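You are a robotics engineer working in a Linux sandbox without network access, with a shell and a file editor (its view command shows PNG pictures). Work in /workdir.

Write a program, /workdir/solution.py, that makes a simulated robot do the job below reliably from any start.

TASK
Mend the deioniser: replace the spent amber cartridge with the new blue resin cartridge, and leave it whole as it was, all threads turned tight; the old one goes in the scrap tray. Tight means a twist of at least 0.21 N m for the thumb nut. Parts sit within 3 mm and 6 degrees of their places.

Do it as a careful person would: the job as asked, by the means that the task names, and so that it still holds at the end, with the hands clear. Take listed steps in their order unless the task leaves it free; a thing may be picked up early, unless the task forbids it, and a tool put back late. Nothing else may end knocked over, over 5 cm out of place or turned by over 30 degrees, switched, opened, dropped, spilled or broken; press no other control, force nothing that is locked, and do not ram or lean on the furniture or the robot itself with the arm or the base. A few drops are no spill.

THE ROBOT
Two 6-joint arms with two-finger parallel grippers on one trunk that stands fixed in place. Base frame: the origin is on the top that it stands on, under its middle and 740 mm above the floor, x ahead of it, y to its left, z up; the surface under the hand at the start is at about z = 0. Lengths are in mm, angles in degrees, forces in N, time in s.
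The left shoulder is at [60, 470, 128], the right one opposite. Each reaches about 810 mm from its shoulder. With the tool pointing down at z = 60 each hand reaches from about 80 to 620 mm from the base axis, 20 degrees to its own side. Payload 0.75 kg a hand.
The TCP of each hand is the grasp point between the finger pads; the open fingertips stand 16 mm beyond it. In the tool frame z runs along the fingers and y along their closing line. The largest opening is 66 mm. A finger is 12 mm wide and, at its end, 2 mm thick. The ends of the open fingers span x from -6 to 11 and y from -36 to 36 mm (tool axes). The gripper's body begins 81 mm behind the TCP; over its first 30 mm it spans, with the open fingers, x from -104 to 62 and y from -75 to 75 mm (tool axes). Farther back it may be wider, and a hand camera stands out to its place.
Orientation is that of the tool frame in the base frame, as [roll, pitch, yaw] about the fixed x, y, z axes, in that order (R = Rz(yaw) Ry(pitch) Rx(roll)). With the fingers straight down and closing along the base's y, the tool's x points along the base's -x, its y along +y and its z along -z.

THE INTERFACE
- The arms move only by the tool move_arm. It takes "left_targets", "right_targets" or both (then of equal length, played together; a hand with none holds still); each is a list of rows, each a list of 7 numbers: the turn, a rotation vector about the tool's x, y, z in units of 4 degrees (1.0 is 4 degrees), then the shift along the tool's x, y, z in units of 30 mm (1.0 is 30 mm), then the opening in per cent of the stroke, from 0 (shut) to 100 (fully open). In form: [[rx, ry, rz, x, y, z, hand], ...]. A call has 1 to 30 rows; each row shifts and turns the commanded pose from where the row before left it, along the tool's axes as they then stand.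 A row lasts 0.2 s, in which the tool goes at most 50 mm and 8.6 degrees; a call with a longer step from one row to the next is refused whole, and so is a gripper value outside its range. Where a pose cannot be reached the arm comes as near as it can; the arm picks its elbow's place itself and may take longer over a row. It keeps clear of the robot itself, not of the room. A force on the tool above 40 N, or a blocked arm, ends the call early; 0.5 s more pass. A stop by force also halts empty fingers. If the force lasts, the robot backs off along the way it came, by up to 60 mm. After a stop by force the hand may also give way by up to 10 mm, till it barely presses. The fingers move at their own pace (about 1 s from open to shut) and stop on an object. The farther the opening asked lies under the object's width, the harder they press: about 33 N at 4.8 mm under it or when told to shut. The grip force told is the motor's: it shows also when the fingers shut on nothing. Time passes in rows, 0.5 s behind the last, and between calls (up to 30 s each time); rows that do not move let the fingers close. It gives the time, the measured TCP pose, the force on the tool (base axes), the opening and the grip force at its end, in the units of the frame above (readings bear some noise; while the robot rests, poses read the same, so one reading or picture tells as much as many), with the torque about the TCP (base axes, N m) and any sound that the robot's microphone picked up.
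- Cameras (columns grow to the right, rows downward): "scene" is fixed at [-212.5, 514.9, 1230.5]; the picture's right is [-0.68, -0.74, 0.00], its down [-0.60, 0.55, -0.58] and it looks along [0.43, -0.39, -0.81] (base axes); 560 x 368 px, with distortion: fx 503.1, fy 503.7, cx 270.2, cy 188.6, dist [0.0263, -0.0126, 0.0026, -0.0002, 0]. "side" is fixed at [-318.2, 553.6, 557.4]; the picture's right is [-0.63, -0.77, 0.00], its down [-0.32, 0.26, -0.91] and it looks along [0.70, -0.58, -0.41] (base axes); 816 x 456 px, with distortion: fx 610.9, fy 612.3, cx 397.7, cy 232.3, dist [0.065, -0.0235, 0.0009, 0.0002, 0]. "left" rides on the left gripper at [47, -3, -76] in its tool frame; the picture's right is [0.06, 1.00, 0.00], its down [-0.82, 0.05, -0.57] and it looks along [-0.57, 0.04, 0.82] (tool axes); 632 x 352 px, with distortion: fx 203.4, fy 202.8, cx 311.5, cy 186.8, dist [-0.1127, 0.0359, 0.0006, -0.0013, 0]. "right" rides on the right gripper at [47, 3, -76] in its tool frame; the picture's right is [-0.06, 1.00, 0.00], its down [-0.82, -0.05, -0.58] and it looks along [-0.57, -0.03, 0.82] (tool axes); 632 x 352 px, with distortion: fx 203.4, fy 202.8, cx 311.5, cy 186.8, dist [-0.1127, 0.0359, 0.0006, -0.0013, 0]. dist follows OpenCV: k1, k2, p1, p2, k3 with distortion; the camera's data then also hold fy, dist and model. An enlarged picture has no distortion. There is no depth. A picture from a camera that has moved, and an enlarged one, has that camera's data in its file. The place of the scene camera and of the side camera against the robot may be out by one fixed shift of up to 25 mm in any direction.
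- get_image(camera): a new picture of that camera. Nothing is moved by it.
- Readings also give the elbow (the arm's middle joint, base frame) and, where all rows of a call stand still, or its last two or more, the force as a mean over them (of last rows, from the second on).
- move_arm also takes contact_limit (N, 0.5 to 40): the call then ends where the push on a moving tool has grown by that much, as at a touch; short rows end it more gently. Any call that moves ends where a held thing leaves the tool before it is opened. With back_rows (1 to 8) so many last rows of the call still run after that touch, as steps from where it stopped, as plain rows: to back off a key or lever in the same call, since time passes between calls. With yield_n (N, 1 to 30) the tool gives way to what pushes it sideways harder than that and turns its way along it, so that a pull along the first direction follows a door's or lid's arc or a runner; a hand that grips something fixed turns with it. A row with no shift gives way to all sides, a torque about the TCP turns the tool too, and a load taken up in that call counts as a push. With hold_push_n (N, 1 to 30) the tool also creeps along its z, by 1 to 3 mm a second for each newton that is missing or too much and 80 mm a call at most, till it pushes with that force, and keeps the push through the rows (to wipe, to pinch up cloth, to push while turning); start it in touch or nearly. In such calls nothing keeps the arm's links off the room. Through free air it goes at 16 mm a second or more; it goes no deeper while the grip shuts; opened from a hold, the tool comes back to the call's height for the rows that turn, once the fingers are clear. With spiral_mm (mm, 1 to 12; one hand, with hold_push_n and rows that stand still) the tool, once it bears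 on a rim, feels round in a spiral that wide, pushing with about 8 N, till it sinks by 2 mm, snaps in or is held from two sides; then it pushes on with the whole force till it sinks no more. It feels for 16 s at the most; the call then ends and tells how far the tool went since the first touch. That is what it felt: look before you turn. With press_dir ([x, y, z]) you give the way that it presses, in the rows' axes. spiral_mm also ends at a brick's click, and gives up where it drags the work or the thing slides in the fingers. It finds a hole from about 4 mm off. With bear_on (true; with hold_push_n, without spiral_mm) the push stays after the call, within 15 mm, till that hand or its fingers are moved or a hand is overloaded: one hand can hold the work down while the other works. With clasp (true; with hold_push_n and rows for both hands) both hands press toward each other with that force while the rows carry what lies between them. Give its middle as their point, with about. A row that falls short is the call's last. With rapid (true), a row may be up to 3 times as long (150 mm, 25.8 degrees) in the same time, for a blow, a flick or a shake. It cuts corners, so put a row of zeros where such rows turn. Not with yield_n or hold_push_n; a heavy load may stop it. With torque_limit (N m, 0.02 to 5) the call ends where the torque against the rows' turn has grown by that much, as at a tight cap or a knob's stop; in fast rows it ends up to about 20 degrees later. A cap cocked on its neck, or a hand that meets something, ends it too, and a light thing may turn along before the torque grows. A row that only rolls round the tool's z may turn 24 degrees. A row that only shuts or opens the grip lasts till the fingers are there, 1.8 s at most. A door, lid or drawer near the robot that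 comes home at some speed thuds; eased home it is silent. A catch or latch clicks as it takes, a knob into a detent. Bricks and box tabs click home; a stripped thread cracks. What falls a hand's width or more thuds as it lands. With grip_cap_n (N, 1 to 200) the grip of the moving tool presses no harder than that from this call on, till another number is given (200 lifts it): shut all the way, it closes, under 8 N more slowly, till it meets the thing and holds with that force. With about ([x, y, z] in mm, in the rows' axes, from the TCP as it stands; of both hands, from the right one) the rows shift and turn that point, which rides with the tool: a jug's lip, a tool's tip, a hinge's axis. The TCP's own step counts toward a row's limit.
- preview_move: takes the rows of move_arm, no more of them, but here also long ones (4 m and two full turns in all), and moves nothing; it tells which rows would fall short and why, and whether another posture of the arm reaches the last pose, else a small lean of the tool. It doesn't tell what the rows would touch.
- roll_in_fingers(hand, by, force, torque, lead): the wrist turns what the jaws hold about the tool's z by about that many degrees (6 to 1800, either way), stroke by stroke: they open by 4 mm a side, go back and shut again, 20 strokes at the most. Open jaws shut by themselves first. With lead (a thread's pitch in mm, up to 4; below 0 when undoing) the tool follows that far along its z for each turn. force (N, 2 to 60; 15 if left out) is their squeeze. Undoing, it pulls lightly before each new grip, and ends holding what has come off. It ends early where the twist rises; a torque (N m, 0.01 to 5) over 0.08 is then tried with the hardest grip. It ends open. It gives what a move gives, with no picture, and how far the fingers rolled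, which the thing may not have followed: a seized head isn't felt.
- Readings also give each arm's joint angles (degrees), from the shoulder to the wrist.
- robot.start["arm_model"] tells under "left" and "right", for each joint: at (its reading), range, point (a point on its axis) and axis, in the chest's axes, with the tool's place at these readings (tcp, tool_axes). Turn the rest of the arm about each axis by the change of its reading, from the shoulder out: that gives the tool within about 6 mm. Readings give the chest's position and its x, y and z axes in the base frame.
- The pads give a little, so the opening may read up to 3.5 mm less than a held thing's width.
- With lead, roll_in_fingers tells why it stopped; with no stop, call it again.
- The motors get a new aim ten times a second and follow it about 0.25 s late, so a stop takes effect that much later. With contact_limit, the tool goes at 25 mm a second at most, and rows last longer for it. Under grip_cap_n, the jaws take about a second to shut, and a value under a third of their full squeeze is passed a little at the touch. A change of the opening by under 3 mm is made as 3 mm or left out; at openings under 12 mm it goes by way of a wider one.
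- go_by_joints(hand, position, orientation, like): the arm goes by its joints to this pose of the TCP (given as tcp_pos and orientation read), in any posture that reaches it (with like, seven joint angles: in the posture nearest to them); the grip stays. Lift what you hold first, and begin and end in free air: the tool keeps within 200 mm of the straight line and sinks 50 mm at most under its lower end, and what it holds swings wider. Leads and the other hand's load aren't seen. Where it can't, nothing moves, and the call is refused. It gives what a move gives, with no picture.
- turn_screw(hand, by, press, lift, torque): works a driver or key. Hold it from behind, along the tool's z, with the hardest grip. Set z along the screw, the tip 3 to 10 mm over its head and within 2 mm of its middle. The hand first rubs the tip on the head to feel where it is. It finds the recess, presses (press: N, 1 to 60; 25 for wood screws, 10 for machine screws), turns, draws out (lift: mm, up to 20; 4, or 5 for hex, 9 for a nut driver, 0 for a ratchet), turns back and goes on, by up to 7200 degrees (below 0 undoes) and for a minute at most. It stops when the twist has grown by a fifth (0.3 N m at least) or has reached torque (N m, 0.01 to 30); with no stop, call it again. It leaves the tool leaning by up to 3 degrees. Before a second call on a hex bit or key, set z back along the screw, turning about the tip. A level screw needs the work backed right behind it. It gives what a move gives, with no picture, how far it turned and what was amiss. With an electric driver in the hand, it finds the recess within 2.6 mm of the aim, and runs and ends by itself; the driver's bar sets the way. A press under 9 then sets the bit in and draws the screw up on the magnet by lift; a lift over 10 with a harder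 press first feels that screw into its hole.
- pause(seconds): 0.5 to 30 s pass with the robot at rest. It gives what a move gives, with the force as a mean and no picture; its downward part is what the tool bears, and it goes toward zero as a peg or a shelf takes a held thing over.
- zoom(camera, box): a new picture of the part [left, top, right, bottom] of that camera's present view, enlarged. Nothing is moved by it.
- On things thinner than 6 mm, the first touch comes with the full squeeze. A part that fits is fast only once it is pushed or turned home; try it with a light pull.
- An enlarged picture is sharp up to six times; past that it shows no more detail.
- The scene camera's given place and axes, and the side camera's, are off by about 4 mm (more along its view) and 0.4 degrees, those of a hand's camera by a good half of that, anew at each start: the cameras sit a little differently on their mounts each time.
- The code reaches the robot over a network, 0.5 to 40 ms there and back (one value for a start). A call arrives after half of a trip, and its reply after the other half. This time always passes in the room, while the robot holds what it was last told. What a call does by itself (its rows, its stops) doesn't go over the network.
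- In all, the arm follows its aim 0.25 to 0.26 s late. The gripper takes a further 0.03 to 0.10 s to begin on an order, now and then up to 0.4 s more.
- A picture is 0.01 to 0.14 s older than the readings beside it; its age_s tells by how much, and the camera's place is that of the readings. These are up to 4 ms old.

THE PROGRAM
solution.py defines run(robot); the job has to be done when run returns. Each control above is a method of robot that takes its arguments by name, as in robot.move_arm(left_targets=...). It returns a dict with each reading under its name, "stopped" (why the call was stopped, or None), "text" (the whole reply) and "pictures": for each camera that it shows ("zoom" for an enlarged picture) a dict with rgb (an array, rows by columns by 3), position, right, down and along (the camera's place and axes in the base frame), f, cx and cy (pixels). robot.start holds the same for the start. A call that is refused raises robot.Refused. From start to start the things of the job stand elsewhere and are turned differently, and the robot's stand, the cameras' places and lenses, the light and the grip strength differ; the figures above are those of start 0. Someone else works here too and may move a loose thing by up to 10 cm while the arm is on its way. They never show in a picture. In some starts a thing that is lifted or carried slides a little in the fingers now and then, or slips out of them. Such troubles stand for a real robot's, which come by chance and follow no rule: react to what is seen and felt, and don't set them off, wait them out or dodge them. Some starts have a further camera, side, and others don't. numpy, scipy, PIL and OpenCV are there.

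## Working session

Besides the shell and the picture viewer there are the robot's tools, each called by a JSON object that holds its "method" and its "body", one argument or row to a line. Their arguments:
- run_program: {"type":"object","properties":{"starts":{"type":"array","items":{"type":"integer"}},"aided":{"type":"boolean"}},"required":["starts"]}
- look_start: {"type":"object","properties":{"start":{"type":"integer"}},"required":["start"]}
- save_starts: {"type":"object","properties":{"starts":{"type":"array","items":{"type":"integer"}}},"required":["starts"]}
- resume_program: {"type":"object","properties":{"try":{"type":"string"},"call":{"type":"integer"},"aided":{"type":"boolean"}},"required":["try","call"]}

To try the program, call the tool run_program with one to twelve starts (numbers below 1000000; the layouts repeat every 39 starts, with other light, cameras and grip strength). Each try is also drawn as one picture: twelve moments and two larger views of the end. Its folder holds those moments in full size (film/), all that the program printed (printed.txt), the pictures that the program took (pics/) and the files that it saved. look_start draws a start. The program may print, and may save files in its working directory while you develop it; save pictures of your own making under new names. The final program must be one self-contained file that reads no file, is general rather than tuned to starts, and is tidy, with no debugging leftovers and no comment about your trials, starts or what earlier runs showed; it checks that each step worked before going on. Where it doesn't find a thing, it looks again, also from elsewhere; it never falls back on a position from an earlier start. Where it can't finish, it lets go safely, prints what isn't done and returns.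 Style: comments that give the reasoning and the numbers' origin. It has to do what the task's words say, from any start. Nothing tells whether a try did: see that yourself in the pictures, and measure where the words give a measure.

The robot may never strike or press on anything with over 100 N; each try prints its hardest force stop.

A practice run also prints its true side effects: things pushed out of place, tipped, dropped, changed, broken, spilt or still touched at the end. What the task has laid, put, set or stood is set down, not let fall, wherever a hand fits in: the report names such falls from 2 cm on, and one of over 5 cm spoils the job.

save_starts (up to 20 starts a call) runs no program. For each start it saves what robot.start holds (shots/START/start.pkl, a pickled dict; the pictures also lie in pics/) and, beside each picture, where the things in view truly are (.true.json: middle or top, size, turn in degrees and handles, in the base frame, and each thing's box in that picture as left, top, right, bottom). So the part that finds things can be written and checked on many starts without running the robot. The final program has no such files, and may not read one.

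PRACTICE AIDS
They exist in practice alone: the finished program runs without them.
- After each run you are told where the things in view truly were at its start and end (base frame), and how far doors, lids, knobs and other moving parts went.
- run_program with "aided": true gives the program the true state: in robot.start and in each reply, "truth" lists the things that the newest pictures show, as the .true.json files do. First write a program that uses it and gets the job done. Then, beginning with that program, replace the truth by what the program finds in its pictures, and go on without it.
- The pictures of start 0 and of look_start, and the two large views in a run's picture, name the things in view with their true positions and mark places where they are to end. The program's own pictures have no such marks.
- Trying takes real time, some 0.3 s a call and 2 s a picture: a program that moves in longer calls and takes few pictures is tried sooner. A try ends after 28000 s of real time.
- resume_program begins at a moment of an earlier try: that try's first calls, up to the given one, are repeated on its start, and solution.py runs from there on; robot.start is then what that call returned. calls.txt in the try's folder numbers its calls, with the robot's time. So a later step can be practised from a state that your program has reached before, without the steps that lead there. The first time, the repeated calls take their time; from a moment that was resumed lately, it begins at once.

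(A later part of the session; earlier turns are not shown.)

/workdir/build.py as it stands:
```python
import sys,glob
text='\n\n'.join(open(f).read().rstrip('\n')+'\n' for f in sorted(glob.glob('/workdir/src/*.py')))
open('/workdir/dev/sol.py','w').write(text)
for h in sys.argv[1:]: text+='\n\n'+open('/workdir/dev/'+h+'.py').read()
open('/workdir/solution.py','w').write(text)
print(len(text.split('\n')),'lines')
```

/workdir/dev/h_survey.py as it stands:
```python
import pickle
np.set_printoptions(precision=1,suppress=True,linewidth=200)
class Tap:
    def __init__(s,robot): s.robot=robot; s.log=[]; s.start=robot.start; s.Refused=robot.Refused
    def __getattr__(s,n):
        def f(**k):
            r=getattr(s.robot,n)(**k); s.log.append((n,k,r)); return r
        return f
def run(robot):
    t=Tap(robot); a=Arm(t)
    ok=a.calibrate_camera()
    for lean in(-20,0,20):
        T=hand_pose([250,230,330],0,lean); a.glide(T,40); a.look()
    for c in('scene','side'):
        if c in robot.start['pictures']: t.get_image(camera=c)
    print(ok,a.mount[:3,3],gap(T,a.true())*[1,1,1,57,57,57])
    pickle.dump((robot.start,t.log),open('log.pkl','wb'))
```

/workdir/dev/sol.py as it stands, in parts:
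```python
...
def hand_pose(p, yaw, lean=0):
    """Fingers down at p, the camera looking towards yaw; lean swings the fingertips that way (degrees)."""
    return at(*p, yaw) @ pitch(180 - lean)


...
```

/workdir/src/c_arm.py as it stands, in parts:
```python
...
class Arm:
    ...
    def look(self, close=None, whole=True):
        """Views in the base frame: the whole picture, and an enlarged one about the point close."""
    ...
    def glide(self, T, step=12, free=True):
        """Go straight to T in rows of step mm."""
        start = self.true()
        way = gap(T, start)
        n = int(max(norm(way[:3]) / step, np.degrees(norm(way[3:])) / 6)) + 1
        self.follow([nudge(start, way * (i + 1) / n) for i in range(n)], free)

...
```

View /workdir/v/g.png

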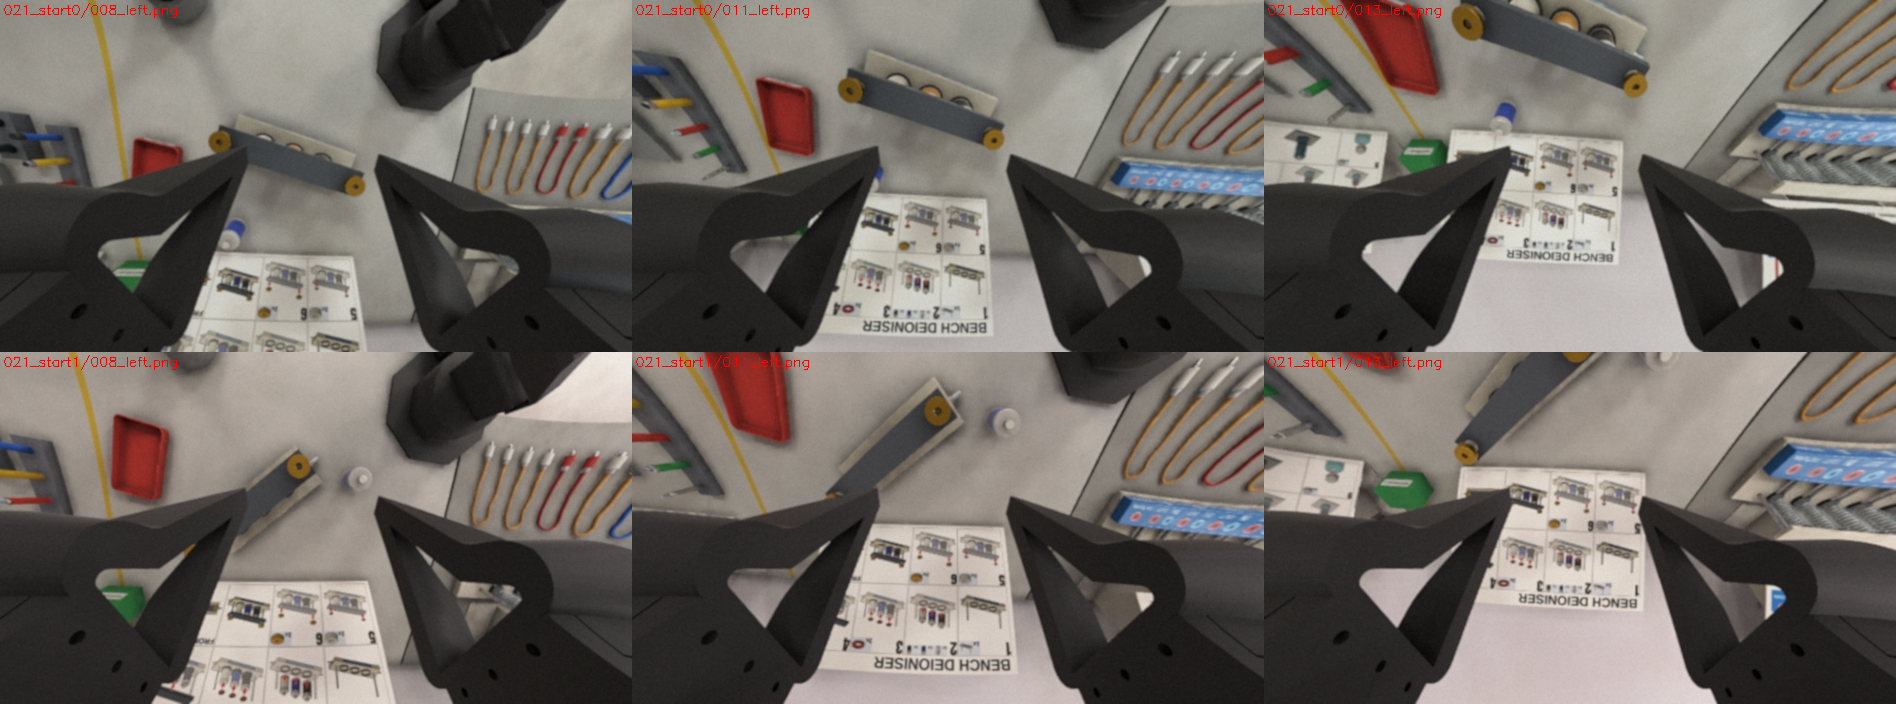

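```bash
cd /workdir; python dev/t5.py | cut -c1-175; python - <<'EOF'
import re
s=open('/workdir/dev/h_survey.py').read()
s=s.replace("""for lean in(-20,0,20):
        T=hand_pose([250,230,330],0,lean); a.glide(T,40); a.look()""","""for x,y,yaw,lean in((230,340,-15,-15),(230,340,-15,12),(250,120,10,12),(250,120,10,-15)):
        T=hand_pose([x,y,300],yaw,lean); a.glide(T,40); a.look()""")
open('/workdir/dev/h_survey.py','w').write(s)
EOF
python build.py h_survey
```

```text
 0 dev [277. 216.] -105 rods r [289. 399.] mast 278 blue [445. 102.] r532 dev [ 67. 192.] tray [336. -62.] r 599 near 564
 1 dev [280. 141.]  -47 rods r [298. 495.] mast 301 blue [217. 317.] r219 dev [-172.   74.] tray [215. -99.] r 589 near 560
 2 dev [261. 217.] -104 rods r [274. 392.] mast 265 blue [428. 161.] r480 dev [ 14. 176.] tray [297. -72.] r 591 near 551
 3 dev [286. 176.]  -52 rods r [271. 471.] mast 339 blue [405. 391.] r353 dev [-96. 226.] tray [177. -56.] r 538 near 514
 4 dev [266. 258.] -171 rods r [363. 252.] mast 294 blue [291. 432.] r234 dev [ -52. -168.] tray [331.   8.] r 535 near 498
 5 dev [193. 173.]  -30 rods r [251. 411.] mast 247 blue [414. 352.] r373 dev [102. 266.] tray [402. -50.] r 622 near 598
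 6 dev [205. 205.] -109 rods r [246. 377.] mast 204 blue [372. 330.] r341 dev [-173.  117.] tray [216. -51.] r 543 near 504
 7 dev [406. 203.]  -93 rods r [389. 501.] mast 413 blue [227. 318.] r225 dev [-105. -185.] tray [419. -45.] r 627 near 586 board [598. 295.] -90 blue-foot 275 (side 23) rod-f
 8 dev [232. 155.]  -32 rods r [276. 449.] mast 254 blue [362. 356.] r322 dev [  4. 239.] tray [ 317. -106.] r 630 near 606
 9 dev [389. 251.]  -85 rods r [342. 464.] mast 425 blue [196. 263.] r247 dev [ -29. -191.] tray [301.  34.] r 498 near 472
10 dev [297. 137.] -131 rods r [397. 443.] mast 239 blue [409. 414.] r353 dev [-283.  -97.] tray [ 311. -116.] r 637 near 600 board [541. 150.] -89 blue-foot 31 (side 266) rod
11 dev [277. 161.]  -58 rods r [278. 477.] mast 332 blue [448. 443.] r388 dev [-149.  294.] tray [226. -88.] r 582 near 560
12 dev [228. 239.]  -91 rods r [214. 370.] mast 265 blue [420. 160.] r475 dev [ 76. 193.] tray [321.  19.] r 521 near 488
13 dev [222. 188.] -102 rods r [259. 405.] mast 220 blue [338. 291.] r330 dev [-125.   92.] tray [418.  55.] r 548 near 515
14 dev [323. 138.]  -71 rods r [331. 519.] mast 358 blue [338. 331.] r310 dev [-178.   77.] tray [343. -81.] r 619 near 586
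15 dev [205. 219.]  -67 rods r [191. 389.] mast 275 blue [414. 342.] r376 dev [-32. 240.] tray [305. -48.] r 573 near 536
16 dev [333. 127.]  -54 rods r [339. 538.] mast 344 blue [340. 324.] r315 dev [-155.  121.] tray [408. -86.] r 655 near 624 board [569. 199.] -91 blue-foot 135 (side 120) rod-
17 dev [358. 193.]  -91 rods r [348. 479.] mast 368 blue [214. 174.] r333 dev [  22. -144.] tray [352. -45.] r 592 near 576
18 dev [285. 239.] -159 rods r [373. 298.] mast 279 blue [455. 438.] r396 dev [-230. -125.] tray [358. -38.] r 588 near 559
19 dev [170. 250.]  -68 rods r [147. 346.] mast 260 blue [328. 252.] r345 dev [ 57. 147.] tray [243.  32.] r 474 near 452
20 dev [211. 190.]  -63 rods r [218. 418.] mast 275 blue [386. 227.] r406 dev [ 46. 173.] tray [298. -50.] r 571 near 537
21 dev [210. 217.]  -80 rods r [204. 389.] mast 256 blue [340. 143.] r430 dev [ 95. 115.] tray [313. -76.] r 601 near 585
22 dev [206. 176.]  -51 rods r [232. 426.] mast 286 blue [410. 335.] r375 dev [  5. 259.] tray [349. -44.] r 589 near 554
23 dev [150. 121.] -107 rods r [280. 449.] mast 123 blue [326. 278.] r328 dev [-202.  122.] tray [342.  64.] r 494 near 453
24 dev [204. 273.]  -88 rods r [171. 332.] mast 270 blue [329. 247.] r349 dev [ 30. 124.] tray [189.  28.] r 460 near 420
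25 dev [219. 152.]  -87 rods r [267. 449.] mast 230 blue [280. 390.] r234 dev [-234.   73.] tray [ 276. -123.] r 631 near 610 board [474. 270.] -90 blue-foot 98 (side 120) rod
26 dev [214. 224.] -136 rods r [287. 326.] mast 209 blue [390. 232.] r406 dev [-132.  117.] tray [232. -65.] r 561 near 540
27 dev [354. 353.]  -87 rods r [289. 370.] mast 439 blue [257. 314.] r251 dev [ 34. -99.] tray [202.  70.] r 424 near 383
28 dev [236. 199.]  -44 rods r [227. 421.] mast 314 blue [301. 425.] r245 dev [-110.  208.] tray [326. -80.] r 610 near 574
29 dev [170. 152.] -112 rods r [269. 417.] mast 145 blue [331. 158.] r413 dev [-66. 147.] tray [366.  31.] r 535 near 521
30 dev [413. 181.]  -88 rods r [397. 528.] mast 424 blue [303. 136.] r413 dev [  41. -112.] tray [240. -35.] r 536 near 497
31 dev [311. 345.] -101 rods r [271. 322.] mast 382 blue [431. 122.] r508 dev [196. 160.] tray [323.  35.] r 508 near 471
32 dev [328. 147.]  -94 rods r [354. 497.] mast 324 blue [206. 255.] r259 dev [ -99. -129.] tray [242. -95.] r 593 near 563
33 dev [316. 161.]  -91 rods r [332. 482.] mast 320 blue [211.  44.] r451 dev [ 119. -103.] tray [182. -98.] r 580 near 564 board [530. 181.] -92 blue-foot 218 (side -148) rod
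34 dev [289. 145.]  -61 rods r [298. 497.] mast 334 blue [266. 335.] r246 dev [-177.   72.] tray [ 335. -106.] r 638 near 609
35 dev [198. 290.] -101 rods r [177. 303.] mast 262 blue [380. 187.] r427 dev [ 66. 198.] tray [327.  38.] r 507 near 488 board [547. 291.] -92 blue-foot 67 (side -109) rod-fo
36 dev [253. 209.] -116 rods r [292. 381.] mast 240 blue [422. 219.] r440 dev [-83. 148.] tray [356. -31.] r 581 near 547
37 dev [178. 277.] -106 rods r [175. 303.] mast 235 blue [318. 195.] r377 dev [ 40. 157.] tray [159.   2.] r 478 near 457
38 dev [341. 152.] -119 rods r [402. 467.] mast 299 blue [237. 359.] r208 dev [-131. -191.] tray [354. -93.] r 635 near 601
679 lines
```

{"method": "run_program", "body": {
  "starts": [10,16,19,23,25,27,30,33,38,18],
  "aided": true
}}

```text
start 10: the program ran to its end; ended at 10 s after 16 calls; force stops 0; side effects: none; picture: runs/022_start10/film.png
truly, at the start (base frame, mm): deioniser base middle [297.0, 137.0, 67.0], turned -131.0 degrees; carbon cartridge middle [335.0, 180.0, 64.0], turned -131.0 degrees; blue resin cartridge middle [409.0, 414.0, 42.0], turned 128.0 degrees; fine filter cartridge middle [259.0, 93.0, 64.0], turned -131.0 degrees; deioniser head middle [297.0, 137.0, 105.0], turned -131.0 degrees; pressure sleeve middle [363.0, 212.0, 118.0], turned -131.0 degrees; pressure sleeve middle [231.0, 62.0, 118.0], turned -131.0 degrees; thumb nut middle [363.0, 212.0, 131.0], turned -131.0 degrees; thumb nut middle [231.0, 62.0, 131.0], turned -131.0 degrees; spent amber cartridge middle [297.0, 137.0, 64.0], turned -131.0 degrees; spent tray top [311.0, -116.0, 4.0], turned -111.0 degrees; sonde body middle [340.0, -480.0, 38.0], turned -90.0 degrees; sealing ring middle [215.0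, -480.0, 16.0], turned -90.0 degrees; battery middle [248.0, -355.0, 30.0], turned -90.0 degrees; leaflet middle [541.0, 150.0, 133.0], turned -89.0 degrees; seal rest middle [215.0, -480.0, 7.0], turned -90.0 degrees
truly, at the end (base frame, mm): deioniser base middle [297.0, 137.0, 67.0], turned -131.0 degrees; carbon cartridge middle [335.0, 180.0, 64.0], turned -131.0 degrees; blue resin cartridge middle [409.0, 414.0, 42.0], turned 128.0 degrees; fine filter cartridge middle [259.0, 93.0, 64.0], turned -131.0 degrees; deioniser head middle [297.0, 137.0, 105.0], turned -131.0 degrees; pressure sleeve middle [363.0, 212.0, 118.0], turned -131.0 degrees; pressure sleeve middle [231.0, 62.0, 118.0], turned -131.0 degrees; thumb nut middle [363.0, 212.0, 131.0], turned -131.0 degrees; thumb nut middle [231.0, 62.0, 131.0], turned -131.0 degrees; spent amber cartridge middle [297.0, 137.0, 64.0], turned -131.0 degrees; spent tray top [311.0, -116.0, 4.0], turned -111.0 degrees; sonde body middle [340.0, -480.0, 38.0], turned -90.0 degrees; sealing ring middle [215.0, -480.0, 16.0], turned -90.0 degrees; battery middle [248.0, -355.0, 30.0], turned -90.0 degrees; seal rest middle [215.0, -480.0, 7.0], turned -90.0 degrees; battery middle [202.0, -355.0, 30.0], turned -90.0 degrees
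True [ 3.3  1.2 -3.3] [-2.7 -0.4 -1.6  0.2  0.2 -0.3]

start 16: the program ran to its end; ended at 10 s after 16 calls; force stops 0; side effects: none; picture: runs/022_start16/film.png
truly, at the start (base frame, mm): deioniser base middle [333.0, 127.0, 67.0], turned -54.0 degrees; carbon cartridge middle [300.0, 174.0, 64.0], turned -54.0 degrees; blue resin cartridge middle [340.0, 324.0, 42.0], turned -133.0 degrees; fine filter cartridge middle [367.0, 79.0, 64.0], turned -54.0 degrees; deioniser head middle [333.0, 127.0, 105.0], turned -54.0 degrees; pressure sleeve middle [275.0, 208.0, 118.0], turned -54.0 degrees; pressure sleeve middle [392.0, 45.0, 118.0], turned -54.0 degrees; thumb nut middle [275.0, 208.0, 131.0], turned -54.0 degrees; thumb nut middle [392.0, 45.0, 131.0], turned -54.0 degrees; spent amber cartridge middle [333.0, 127.0, 64.0], turned -54.0 degrees; spent tray top [408.0, -86.0, 4.0], turned -89.0 degrees; scrap tray middle [408.0, -86.0, 12.0], turned -89.0 degrees; oxygen probe middle [270.0, -285.0, 37.0], turned -90.0 degrees; turbidity probe middle [315.0, -285.0, 37.0], turned -90.0 degrees; acidity probe middle [360.0, -285.0, 37.0], turned -90.0 degrees; leaflet middle [569.0, 199.0, 133.0], turned -91.0 degrees
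truly, at the end (base frame, mm): deioniser base middle [333.0, 127.0, 67.0], turned -54.0 degrees; carbon cartridge middle [300.0, 174.0, 64.0], turned -54.0 degrees; blue resin cartridge middle [340.0, 324.0, 42.0], turned -133.0 degrees; fine filter cartridge middle [367.0, 79.0, 64.0], turned -54.0 degrees; deioniser head middle [333.0, 127.0, 105.0], turned -54.0 degrees; pressure sleeve middle [275.0, 208.0, 118.0], turned -54.0 degrees; pressure sleeve middle [392.0, 45.0, 118.0], turned -54.0 degrees; thumb nut middle [275.0, 208.0, 131.0], turned -54.0 degrees; thumb nut middle [392.0, 45.0, 131.0], turned -54.0 degrees; spent amber cartridge middle [333.0, 127.0, 64.0], turned -54.0 degrees; spent tray top [408.0, -86.0, 4.0], turned -89.0 degrees; scrap tray middle [408.0, -86.0, 12.0], turned -89.0 degrees; oxygen probe middle [270.0, -285.0, 37.0], turned -90.0 degrees; turbidity probe middle [315.0, -285.0, 37.0], turned -90.0 degrees; acidity probe middle [360.0, -285.0, 37.0], turned -90.0 degrees; conductivity probe middle [405.0, -285.0, 37.0], turned -90.0 degrees
True [ 1.6  2.9 -1.4] [-3.8 -0.9 -0.1  0.1  0.  -0.2]

start 19: the program ran to its end; ended at 10 s after 16 calls; force stops 0; side effects: none; picture: runs/022_start19/film.png
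truly, at the start (base frame, mm): deioniser base middle [170.0, 250.0, 67.0], turned -68.0 degrees; carbon cartridge middle [149.0, 304.0, 64.0], turned -68.0 degrees; blue resin cartridge middle [328.0, 252.0, 42.0], turned -52.0 degrees; fine filter cartridge middle [191.0, 196.0, 64.0], turned -68.0 degrees; deioniser head middle [170.0, 250.0, 105.0], turned -68.0 degrees; pressure sleeve middle [133.0, 343.0, 118.0], turned -68.0 degrees; pressure sleeve middle [207.0, 157.0, 118.0], turned -68.0 degrees; thumb nut middle [133.0, 343.0, 131.0], turned -68.0 degrees; thumb nut middle [207.0, 157.0, 131.0], turned -68.0 degrees; spent amber cartridge middle [170.0, 250.0, 64.0], turned -68.0 degrees; spent tray top [243.0, 32.0, 4.0], turned -82.0 degrees; sonde body middle [340.0, -480.0, 38.0], turned -90.0 degrees; battery middle [248.0, -355.0, 30.0], turned -90.0 degrees; sealing ring middle [215.0, -480.0, 16.0], turned -90.0 degrees; battery middle [202.0, -355.0, 30.0], turned -90.0 degrees; seal rest middle [215.0, -480.0, 7.0], turned -90.0 degrees
truly, at the end (base frame, mm): deioniser base middle [170.0, 250.0, 67.0], turned -68.0 degrees; carbon cartridge middle [149.0, 304.0, 64.0], turned -68.0 degrees; blue resin cartridge middle [328.0, 252.0, 42.0], turned -52.0 degrees; fine filter cartridge middle [191.0, 196.0, 64.0], turned -68.0 degrees; deioniser head middle [170.0, 250.0, 105.0], turned -68.0 degrees; pressure sleeve middle [133.0, 343.0, 118.0], turned -68.0 degrees; pressure sleeve middle [207.0, 157.0, 118.0], turned -68.0 degrees; thumb nut middle [133.0, 343.0, 131.0], turned -68.0 degrees; thumb nut middle [207.0, 157.0, 131.0], turned -68.0 degrees; spent amber cartridge middle [170.0, 250.0, 64.0], turned -68.0 degrees; spent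 tray top [243.0, 32.0, 4.0], turned -82.0 degrees; scrap tray middle [243.0, 32.0, 12.0], turned -82.0 degrees; sonde body middle [340.0, -480.0, 38.0], turned -90.0 degrees; battery middle [248.0, -355.0, 30.0], turned -90.0 degrees; sealing ring middle [215.0, -480.0, 16.0], turned -90.0 degrees; battery middle [202.0, -355.0, 30.0], turned -90.0 degrees
True [-1.2 -4.4  0.3] [-2.7  0.3 -1.   0.2  0.3  0. ]

start 23: the program ran to its end; ended at 10 s after 16 calls; force stops 0; side effects: none; picture: runs/022_start23/film.png
truly, at the start (base frame, mm): deioniser base middle [150.0, 121.0, 67.0], turned -107.0 degrees; carbon cartridge middle [168.0, 176.0, 64.0], turned -107.0 degrees; blue resin cartridge middle [326.0, 278.0, 42.0], turned -9.0 degrees; fine filter cartridge middle [133.0, 65.0, 64.0], turned -107.0 degrees; deioniser head middle [150.0, 121.0, 105.0], turned -107.0 degrees; pressure sleeve middle [180.0, 216.0, 118.0], turned -107.0 degrees; pressure sleeve middle [120.0, 25.0, 118.0], turned -107.0 degrees; thumb nut middle [180.0, 216.0, 131.0], turned -107.0 degrees; thumb nut middle [120.0, 25.0, 131.0], turned -107.0 degrees; spent amber cartridge middle [150.0, 121.0, 64.0], turned -107.0 degrees; spent tray top [342.0, 64.0, 4.0], turned -155.0 degrees; sonde body middle [340.0, -480.0, 38.0], turned -90.0 degrees; sealing ring middle [215.0, -480.0, 16.0], turned -90.0 degrees; battery middle [248.0, -355.0, 30.0], turned -90.0 degrees; seal rest middle [215.0, -480.0, 7.0], turned -90.0 degrees; battery middle [202.0, -355.0, 30.0], turned -90.0 degrees
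truly, at the end (base frame, mm): deioniser base middle [150.0, 121.0, 67.0], turned -107.0 degrees; carbon cartridge middle [168.0, 176.0, 64.0], turned -107.0 degrees; blue resin cartridge middle [326.0, 278.0, 42.0], turned -9.0 degrees; fine filter cartridge middle [133.0, 65.0, 64.0], turned -107.0 degrees; deioniser head middle [150.0, 121.0, 105.0], turned -107.0 degrees; pressure sleeve middle [180.0, 216.0, 118.0], turned -107.0 degrees; pressure sleeve middle [120.0, 25.0, 118.0], turned -107.0 degrees; thumb nut middle [180.0, 216.0, 131.0], turned -107.0 degrees; thumb nut middle [120.0, 25.0, 131.0], turned -107.0 degrees; spent amber cartridge middle [150.0, 121.0, 64.0], turned -107.0 degrees; spent tray top [342.0, 64.0, 4.0], turned -155.0 degrees; sonde body middle [340.0, -480.0, 38.0], turned -90.0 degrees; scrap tray middle [342.0, 64.0, 12.0], turned -155.0 degrees; sealing ring middle [215.0, -480.0, 16.0], turned -90.0 degrees; battery middle [248.0, -355.0, 30.0], turned -90.0 degrees; seal rest middle [215.0, -480.0, 7.0], turned -90.0 degrees
True [ 0.2 -0.8 -2.2] [-2.1  1.1 -2.3  0.2  0.3 -0.4]

start 25: the program ran to its end; ended at 10 s after 16 calls; force stops 0; side effects: none; picture: runs/022_start25/film.png
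truly, at the start (base frame, mm): deioniser base middle [219.0, 152.0, 67.0], turned -87.0 degrees; carbon cartridge middle [217.0, 210.0, 64.0], turned -87.0 degrees; blue resin cartridge middle [280.0, 390.0, 42.0], turned 61.0 degrees; fine filter cartridge middle [222.0, 94.0, 64.0], turned -87.0 degrees; deioniser head middle [219.0, 152.0, 105.0], turned -87.0 degrees; pressure sleeve middle [215.0, 252.0, 118.0], turned -87.0 degrees; pressure sleeve middle [224.0, 52.0, 118.0], turned -87.0 degrees; thumb nut middle [215.0, 252.0, 131.0], turned -87.0 degrees; thumb nut middle [224.0, 52.0, 131.0], turned -87.0 degrees; spent amber cartridge middle [219.0, 152.0, 64.0], turned -87.0 degrees; spent tray top [276.0, -123.0, 4.0], turned -82.0 degrees; sonde body middle [340.0, -480.0, 38.0], turned -90.0 degrees; sealing ring middle [215.0, -480.0, 16.0], turned -90.0 degrees; battery middle [248.0, -355.0, 30.0], turned -90.0 degrees; leaflet middle [474.0, 270.0, 133.0], turned -90.0 degrees; seal rest middle [215.0, -480.0, 7.0], turned -90.0 degrees
truly, at the end (base frame, mm): deioniser base middle [219.0, 152.0, 67.0], turned -87.0 degrees; carbon cartridge middle [217.0, 210.0, 64.0], turned -87.0 degrees; blue resin cartridge middle [280.0, 390.0, 42.0], turned 61.0 degrees; fine filter cartridge middle [222.0, 94.0, 64.0], turned -87.0 degrees; deioniser head middle [219.0, 152.0, 105.0], turned -87.0 degrees; pressure sleeve middle [215.0, 252.0, 118.0], turned -87.0 degrees; thumb nut middle [215.0, 252.0, 131.0], turned -87.0 degrees; thumb nut middle [224.0, 52.0, 131.0], turned -87.0 degrees; spent amber cartridge middle [219.0, 152.0, 64.0], turned -87.0 degrees; spent tray top [276.0, -123.0, 4.0], turned -82.0 degrees; sonde body middle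 [340.0, -480.0, 38.0], turned -90.0 degrees; sealing ring middle [215.0, -480.0, 16.0], turned -90.0 degrees; battery middle [248.0, -355.0, 30.0], turned -90.0 degrees; seal rest middle [215.0, -480.0, 7.0], turned -90.0 degrees; battery middle [202.0, -355.0, 30.0], turned -90.0 degrees; turbidity probe middle [265.0, -285.0, 37.0], turned -90.0 degrees
True [-0.3  1.   0.8] [-1.8  1.9 -0.6 -0.1  0.5 -0.6]

start 27: the program ran to its end; ended at 10 s after 16 calls; force stops 0; side effects: none; picture: runs/022_start27/film.png
truly, at the start (base frame, mm): deioniser base middle [354.0, 353.0, 67.0], turned -87.0 degrees; carbon cartridge middle [351.0, 411.0, 64.0], turned -87.0 degrees; blue resin cartridge middle [257.0, 314.0, 42.0], turned 50.0 degrees; fine filter cartridge middle [357.0, 295.0, 64.0], turned -87.0 degrees; deioniser head middle [354.0, 353.0, 105.0], turned -87.0 degrees; pressure sleeve middle [349.0, 453.0, 118.0], turned -87.0 degrees; pressure sleeve middle [359.0, 253.0, 118.0], turned -87.0 degrees; thumb nut middle [349.0, 453.0, 131.0], turned -87.0 degrees; thumb nut middle [359.0, 253.0, 131.0], turned -87.0 degrees; spent amber cartridge middle [354.0, 353.0, 64.0], turned -87.0 degrees; spent tray top [202.0, 70.0, 4.0], turned -143.0 degrees; sonde body middle [340.0, -480.0, 38.0], turned -90.0 degrees; battery middle [248.0, -355.0, 30.0], turned -90.0 degrees; sealing ring middle [215.0, -480.0, 16.0], turned -90.0 degrees; battery middle [202.0, -355.0, 30.0], turned -90.0 degrees; seal rest middle [215.0, -480.0, 7.0], turned -90.0 degrees
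truly, at the end (base frame, mm): deioniser base middle [354.0, 353.0, 67.0], turned -87.0 degrees; carbon cartridge middle [351.0, 411.0, 64.0], turned -87.0 degrees; blue resin cartridge middle [257.0, 314.0, 42.0], turned 50.0 degrees; fine filter cartridge middle [357.0, 295.0, 64.0], turned -87.0 degrees; deioniser head middle [354.0, 353.0, 105.0], turned -87.0 degrees; pressure sleeve middle [349.0, 453.0, 118.0], turned -87.0 degrees; pressure sleeve middle [359.0, 253.0, 118.0], turned -87.0 degrees; thumb nut middle [349.0, 453.0, 131.0], turned -87.0 degrees; thumb nut middle [359.0, 253.0, 131.0], turned -87.0 degrees; spent amber cartridge middle [354.0, 353.0, 64.0], turned -87.0 degrees; spent tray top [202.0, 70.0, 4.0], turned -143.0 degrees; scrap tray middle [202.0, 70.0, 12.0], turned -143.0 degrees; sonde body middle [340.0, -480.0, 38.0], turned -90.0 degrees; battery middle [248.0, -355.0, 30.0], turned -90.0 degrees; sealing ring middle [215.0, -480.0, 16.0], turned -90.0 degrees; battery middle [202.0, -355.0, 30.0], turned -90.0 degrees
True [-0.1  1.3 -0.6] [-3.9 -0.  -1.7  0.1  0.3 -0.2]

start 30: the program ran to its end; ended at 10 s after 16 calls; force stops 0; side effects: none; picture: runs/022_start30/film.png
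truly, at the start (base frame, mm): deioniser base middle [413.0, 181.0, 67.0], turned -88.0 degrees; carbon cartridge middle [411.0, 239.0, 64.0], turned -88.0 degrees; blue resin cartridge middle [303.0, 136.0, 42.0], turned 34.0 degrees; fine filter cartridge middle [415.0, 123.0, 64.0], turned -88.0 degrees; deioniser head middle [413.0, 181.0, 105.0], turned -88.0 degrees; pressure sleeve middle [409.0, 281.0, 118.0], turned -88.0 degrees; pressure sleeve middle [417.0, 81.0, 118.0], turned -88.0 degrees; thumb nut middle [409.0, 281.0, 131.0], turned -88.0 degrees; thumb nut middle [417.0, 81.0, 131.0], turned -88.0 degrees; spent amber cartridge middle [413.0, 181.0, 64.0], turned -88.0 degrees; spent tray top [240.0, -35.0, 4.0], turned -122.0 degrees; sealing ring middle [265.0, -430.0, 16.0], turned -90.0 degrees; sonde body middle [390.0, -430.0, 38.0], turned -90.0 degrees; seal rest middle [265.0, -430.0, 7.0], turned -90.0 degrees; battery middle [298.0, -305.0, 30.0], turned -90.0 degrees; battery middle [252.0, -305.0, 30.0], turned -90.0 degrees
truly, at the end (base frame, mm): deioniser base middle [413.0, 181.0, 67.0], turned -88.0 degrees; carbon cartridge middle [411.0, 239.0, 64.0], turned -88.0 degrees; blue resin cartridge middle [303.0, 136.0, 42.0], turned 34.0 degrees; fine filter cartridge middle [415.0, 123.0, 64.0], turned -88.0 degrees; deioniser head middle [413.0, 181.0, 105.0], turned -88.0 degrees; pressure sleeve middle [409.0, 281.0, 118.0], turned -88.0 degrees; pressure sleeve middle [417.0, 81.0, 118.0], turned -88.0 degrees; thumb nut middle [409.0, 281.0, 131.0], turned -88.0 degrees; thumb nut middle [417.0, 81.0, 131.0], turned -88.0 degrees; spent amber cartridge middle [413.0, 181.0, 64.0], turned -88.0 degrees; spent tray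 top [240.0, -35.0, 4.0], turned -122.0 degrees; sealing ring middle [265.0, -430.0, 16.0], turned -90.0 degrees; sonde body middle [390.0, -430.0, 38.0], turned -90.0 degrees; seal rest middle [265.0, -430.0, 7.0], turned -90.0 degrees; scrap tray middle [240.0, -35.0, 12.0], turned -122.0 degrees; battery middle [298.0, -305.0, 30.0], turned -90.0 degrees
True [-2.   4.6  5.9] [-0.5  1.2 -0.3 -0.2  0.3 -0.3]

start 33: the program ran to its end; ended at 10 s after 16 calls; force stops 0; side effects: none; picture: runs/022_start33/film.png
truly, at the start (base frame, mm): deioniser base middle [316.0, 161.0, 67.0], turned -91.0 degrees; carbon cartridge middle [316.0, 219.0, 64.0], turned -91.0 degrees; blue resin cartridge middle [211.0, 44.0, 42.0], turned -170.0 degrees; fine filter cartridge middle [315.0, 103.0, 64.0], turned -91.0 degrees; deioniser head middle [316.0, 161.0, 105.0], turned -91.0 degrees; pressure sleeve middle [317.0, 261.0, 118.0], turned -91.0 degrees; pressure sleeve middle [315.0, 61.0, 118.0], turned -91.0 degrees; thumb nut middle [317.0, 261.0, 131.0], turned -91.0 degrees; thumb nut middle [315.0, 61.0, 131.0], turned -91.0 degrees; spent amber cartridge middle [316.0, 161.0, 64.0], turned -91.0 degrees; spent tray top [182.0, -98.0, 4.0], turned -83.0 degrees; leaflet middle [530.0, 181.0, 133.0], turned -92.0 degrees; scrap tray middle [182.0, -98.0, 12.0], turned -83.0 degrees; turbidity probe middle [265.0, -285.0, 37.0], turned -90.0 degrees; acidity probe middle [310.0, -285.0, 37.0], turned -90.0 degrees; oxygen probe middle [220.0, -285.0, 37.0], turned -90.0 degrees
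truly, at the end (base frame, mm): deioniser base middle [316.0, 161.0, 67.0], turned -91.0 degrees; carbon cartridge middle [316.0, 219.0, 64.0], turned -91.0 degrees; blue resin cartridge middle [211.0, 44.0, 42.0], turned -170.0 degrees; fine filter cartridge middle [315.0, 103.0, 64.0], turned -91.0 degrees; deioniser head middle [316.0, 161.0, 105.0], turned -91.0 degrees; pressure sleeve middle [317.0, 261.0, 118.0], turned -91.0 degrees; pressure sleeve middle [315.0, 61.0, 118.0], turned -91.0 degrees; thumb nut middle [317.0, 261.0, 131.0], turned -91.0 degrees; thumb nut middle [315.0, 61.0, 131.0], turned -91.0 degrees; spent amber cartridge middle [316.0, 161.0, 64.0], turned -91.0 degrees; spent tray top [182.0, -98.0, 4.0], turned -83.0 degrees; scrap tray middle [182.0, -98.0, 12.0], turned -83.0 degrees; turbidity probe middle [265.0, -285.0, 37.0], turned -90.0 degrees; acidity probe middle [310.0, -285.0, 37.0], turned -90.0 degrees; oxygen probe middle [220.0, -285.0, 37.0], turned -90.0 degrees; conductivity probe middle [355.0, -285.0, 37.0], turned -90.0 degrees
True [-1.4 -0.4  0.4] [ 0.2  0.3 -1.9 -0.2  0.4 -0.6]

start 38: the program ran to its end; ended at 9 s after 16 calls; force stops 0; side effects: none; picture: runs/022_start38/film.png
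truly, at the start (base frame, mm): deioniser base middle [341.0, 152.0, 67.0], turned -119.0 degrees; carbon cartridge middle [370.0, 203.0, 64.0], turned -119.0 degrees; blue resin cartridge middle [237.0, 359.0, 42.0], turned -58.0 degrees; fine filter cartridge middle [313.0, 102.0, 64.0], turned -119.0 degrees; deioniser head middle [341.0, 152.0, 105.0], turned -119.0 degrees; pressure sleeve middle [390.0, 240.0, 118.0], turned -119.0 degrees; pressure sleeve middle [292.0, 65.0, 118.0], turned -119.0 degrees; thumb nut middle [390.0, 240.0, 131.0], turned -119.0 degrees; thumb nut middle [292.0, 65.0, 131.0], turned -119.0 degrees; spent amber cartridge middle [341.0, 152.0, 64.0], turned -119.0 degrees; spent tray top [354.0, -93.0, 4.0], turned -98.0 degrees; sonde body middle [340.0, -480.0, 38.0], turned -90.0 degrees; battery middle [248.0, -355.0, 30.0], turned -90.0 degrees; sealing ring middle [215.0, -480.0, 16.0], turned -90.0 degrees; battery middle [202.0, -355.0, 30.0], turned -90.0 degrees; seal rest middle [215.0, -480.0, 7.0], turned -90.0 degrees
truly, at the end (base frame, mm): deioniser base middle [341.0, 152.0, 67.0], turned -119.0 degrees; carbon cartridge middle [370.0, 203.0, 64.0], turned -119.0 degrees; blue resin cartridge middle [237.0, 359.0, 42.0], turned -58.0 degrees; fine filter cartridge middle [313.0, 102.0, 64.0], turned -119.0 degrees; deioniser head middle [341.0, 152.0, 105.0], turned -119.0 degrees; pressure sleeve middle [390.0, 240.0, 118.0], turned -119.0 degrees; pressure sleeve middle [292.0, 65.0, 118.0], turned -119.0 degrees; thumb nut middle [390.0, 240.0, 131.0], turned -119.0 degrees; thumb nut middle [292.0, 65.0, 131.0], turned -119.0 degrees; spent amber cartridge middle [341.0, 152.0, 64.0], turned -119.0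 degrees; spent tray top [354.0, -93.0, 4.0], turned -98.0 degrees; sonde body middle [340.0, -480.0, 38.0], turned -90.0 degrees; battery middle [248.0, -355.0, 30.0], turned -90.0 degrees; sealing ring middle [215.0, -480.0, 16.0], turned -90.0 degrees; battery middle [202.0, -355.0, 30.0], turned -90.0 degrees; seal rest middle [215.0, -480.0, 7.0], turned -90.0 degrees
True [-0.7  0.1  2.7] [-3.3 -1.  -2.3  0.5  0.5 -0.1]

start 18: the program ran to its end; ended at 10 s after 16 calls; force stops 0; side effects: none; picture: runs/022_start18/film.png
truly, at the start (base frame, mm): deioniser base middle [285.0, 239.0, 67.0], turned -159.0 degrees; carbon cartridge middle [339.0, 259.0, 64.0], turned -159.0 degrees; blue resin cartridge middle [455.0, 438.0, 42.0], turned 41.0 degrees; fine filter cartridge middle [230.0, 219.0, 64.0], turned -159.0 degrees; deioniser head middle [285.0, 239.0, 105.0], turned -159.0 degrees; pressure sleeve middle [378.0, 274.0, 118.0], turned -159.0 degrees; pressure sleeve middle [191.0, 204.0, 118.0], turned -159.0 degrees; thumb nut middle [378.0, 274.0, 131.0], turned -159.0 degrees; thumb nut middle [191.0, 204.0, 131.0], turned -159.0 degrees; spent amber cartridge middle [285.0, 239.0, 64.0], turned -159.0 degrees; spent tray top [358.0, -38.0, 4.0], turned -86.0 degrees; sealing ring middle [265.0, -430.0, 16.0], turned -90.0 degrees; sonde body middle [390.0, -430.0, 38.0], turned -90.0 degrees; seal rest middle [265.0, -430.0, 7.0], turned -90.0 degrees; battery middle [298.0, -305.0, 30.0], turned -90.0 degrees; battery middle [252.0, -305.0, 30.0], turned -90.0 degrees
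truly, at the end (base frame, mm): deioniser base middle [285.0, 239.0, 67.0], turned -159.0 degrees; carbon cartridge middle [339.0, 259.0, 64.0], turned -159.0 degrees; blue resin cartridge middle [455.0, 438.0, 42.0], turned 41.0 degrees; fine filter cartridge middle [230.0, 219.0, 64.0], turned -159.0 degrees; deioniser head middle [285.0, 239.0, 105.0], turned -159.0 degrees; pressure sleeve middle [378.0, 274.0, 118.0], turned -159.0 degrees; pressure sleeve middle [191.0, 204.0, 118.0], turned -159.0 degrees; thumb nut middle [378.0, 274.0, 131.0], turned -159.0 degrees; thumb nut middle [191.0, 204.0, 131.0], turned -159.0 degrees; spent amber cartridge middle [285.0, 239.0, 64.0], turned -159.0 degrees; spent tray top [358.0, -38.0, 4.0], turned -86.0 degrees; sealing ring middle [265.0, -430.0, 16.0], turned -90.0 degrees; sonde body middle [390.0, -430.0, 38.0], turned -90.0 degrees; seal rest middle [265.0, -430.0, 7.0], turned -90.0 degrees; battery middle [298.0, -305.0, 30.0], turned -90.0 degrees; battery middle [252.0, -305.0, 30.0], turned -90.0 degrees
True [-1.2  2.3  0.4] [-2.  -0.4  0.   0.3  0.4 -0.4]
```

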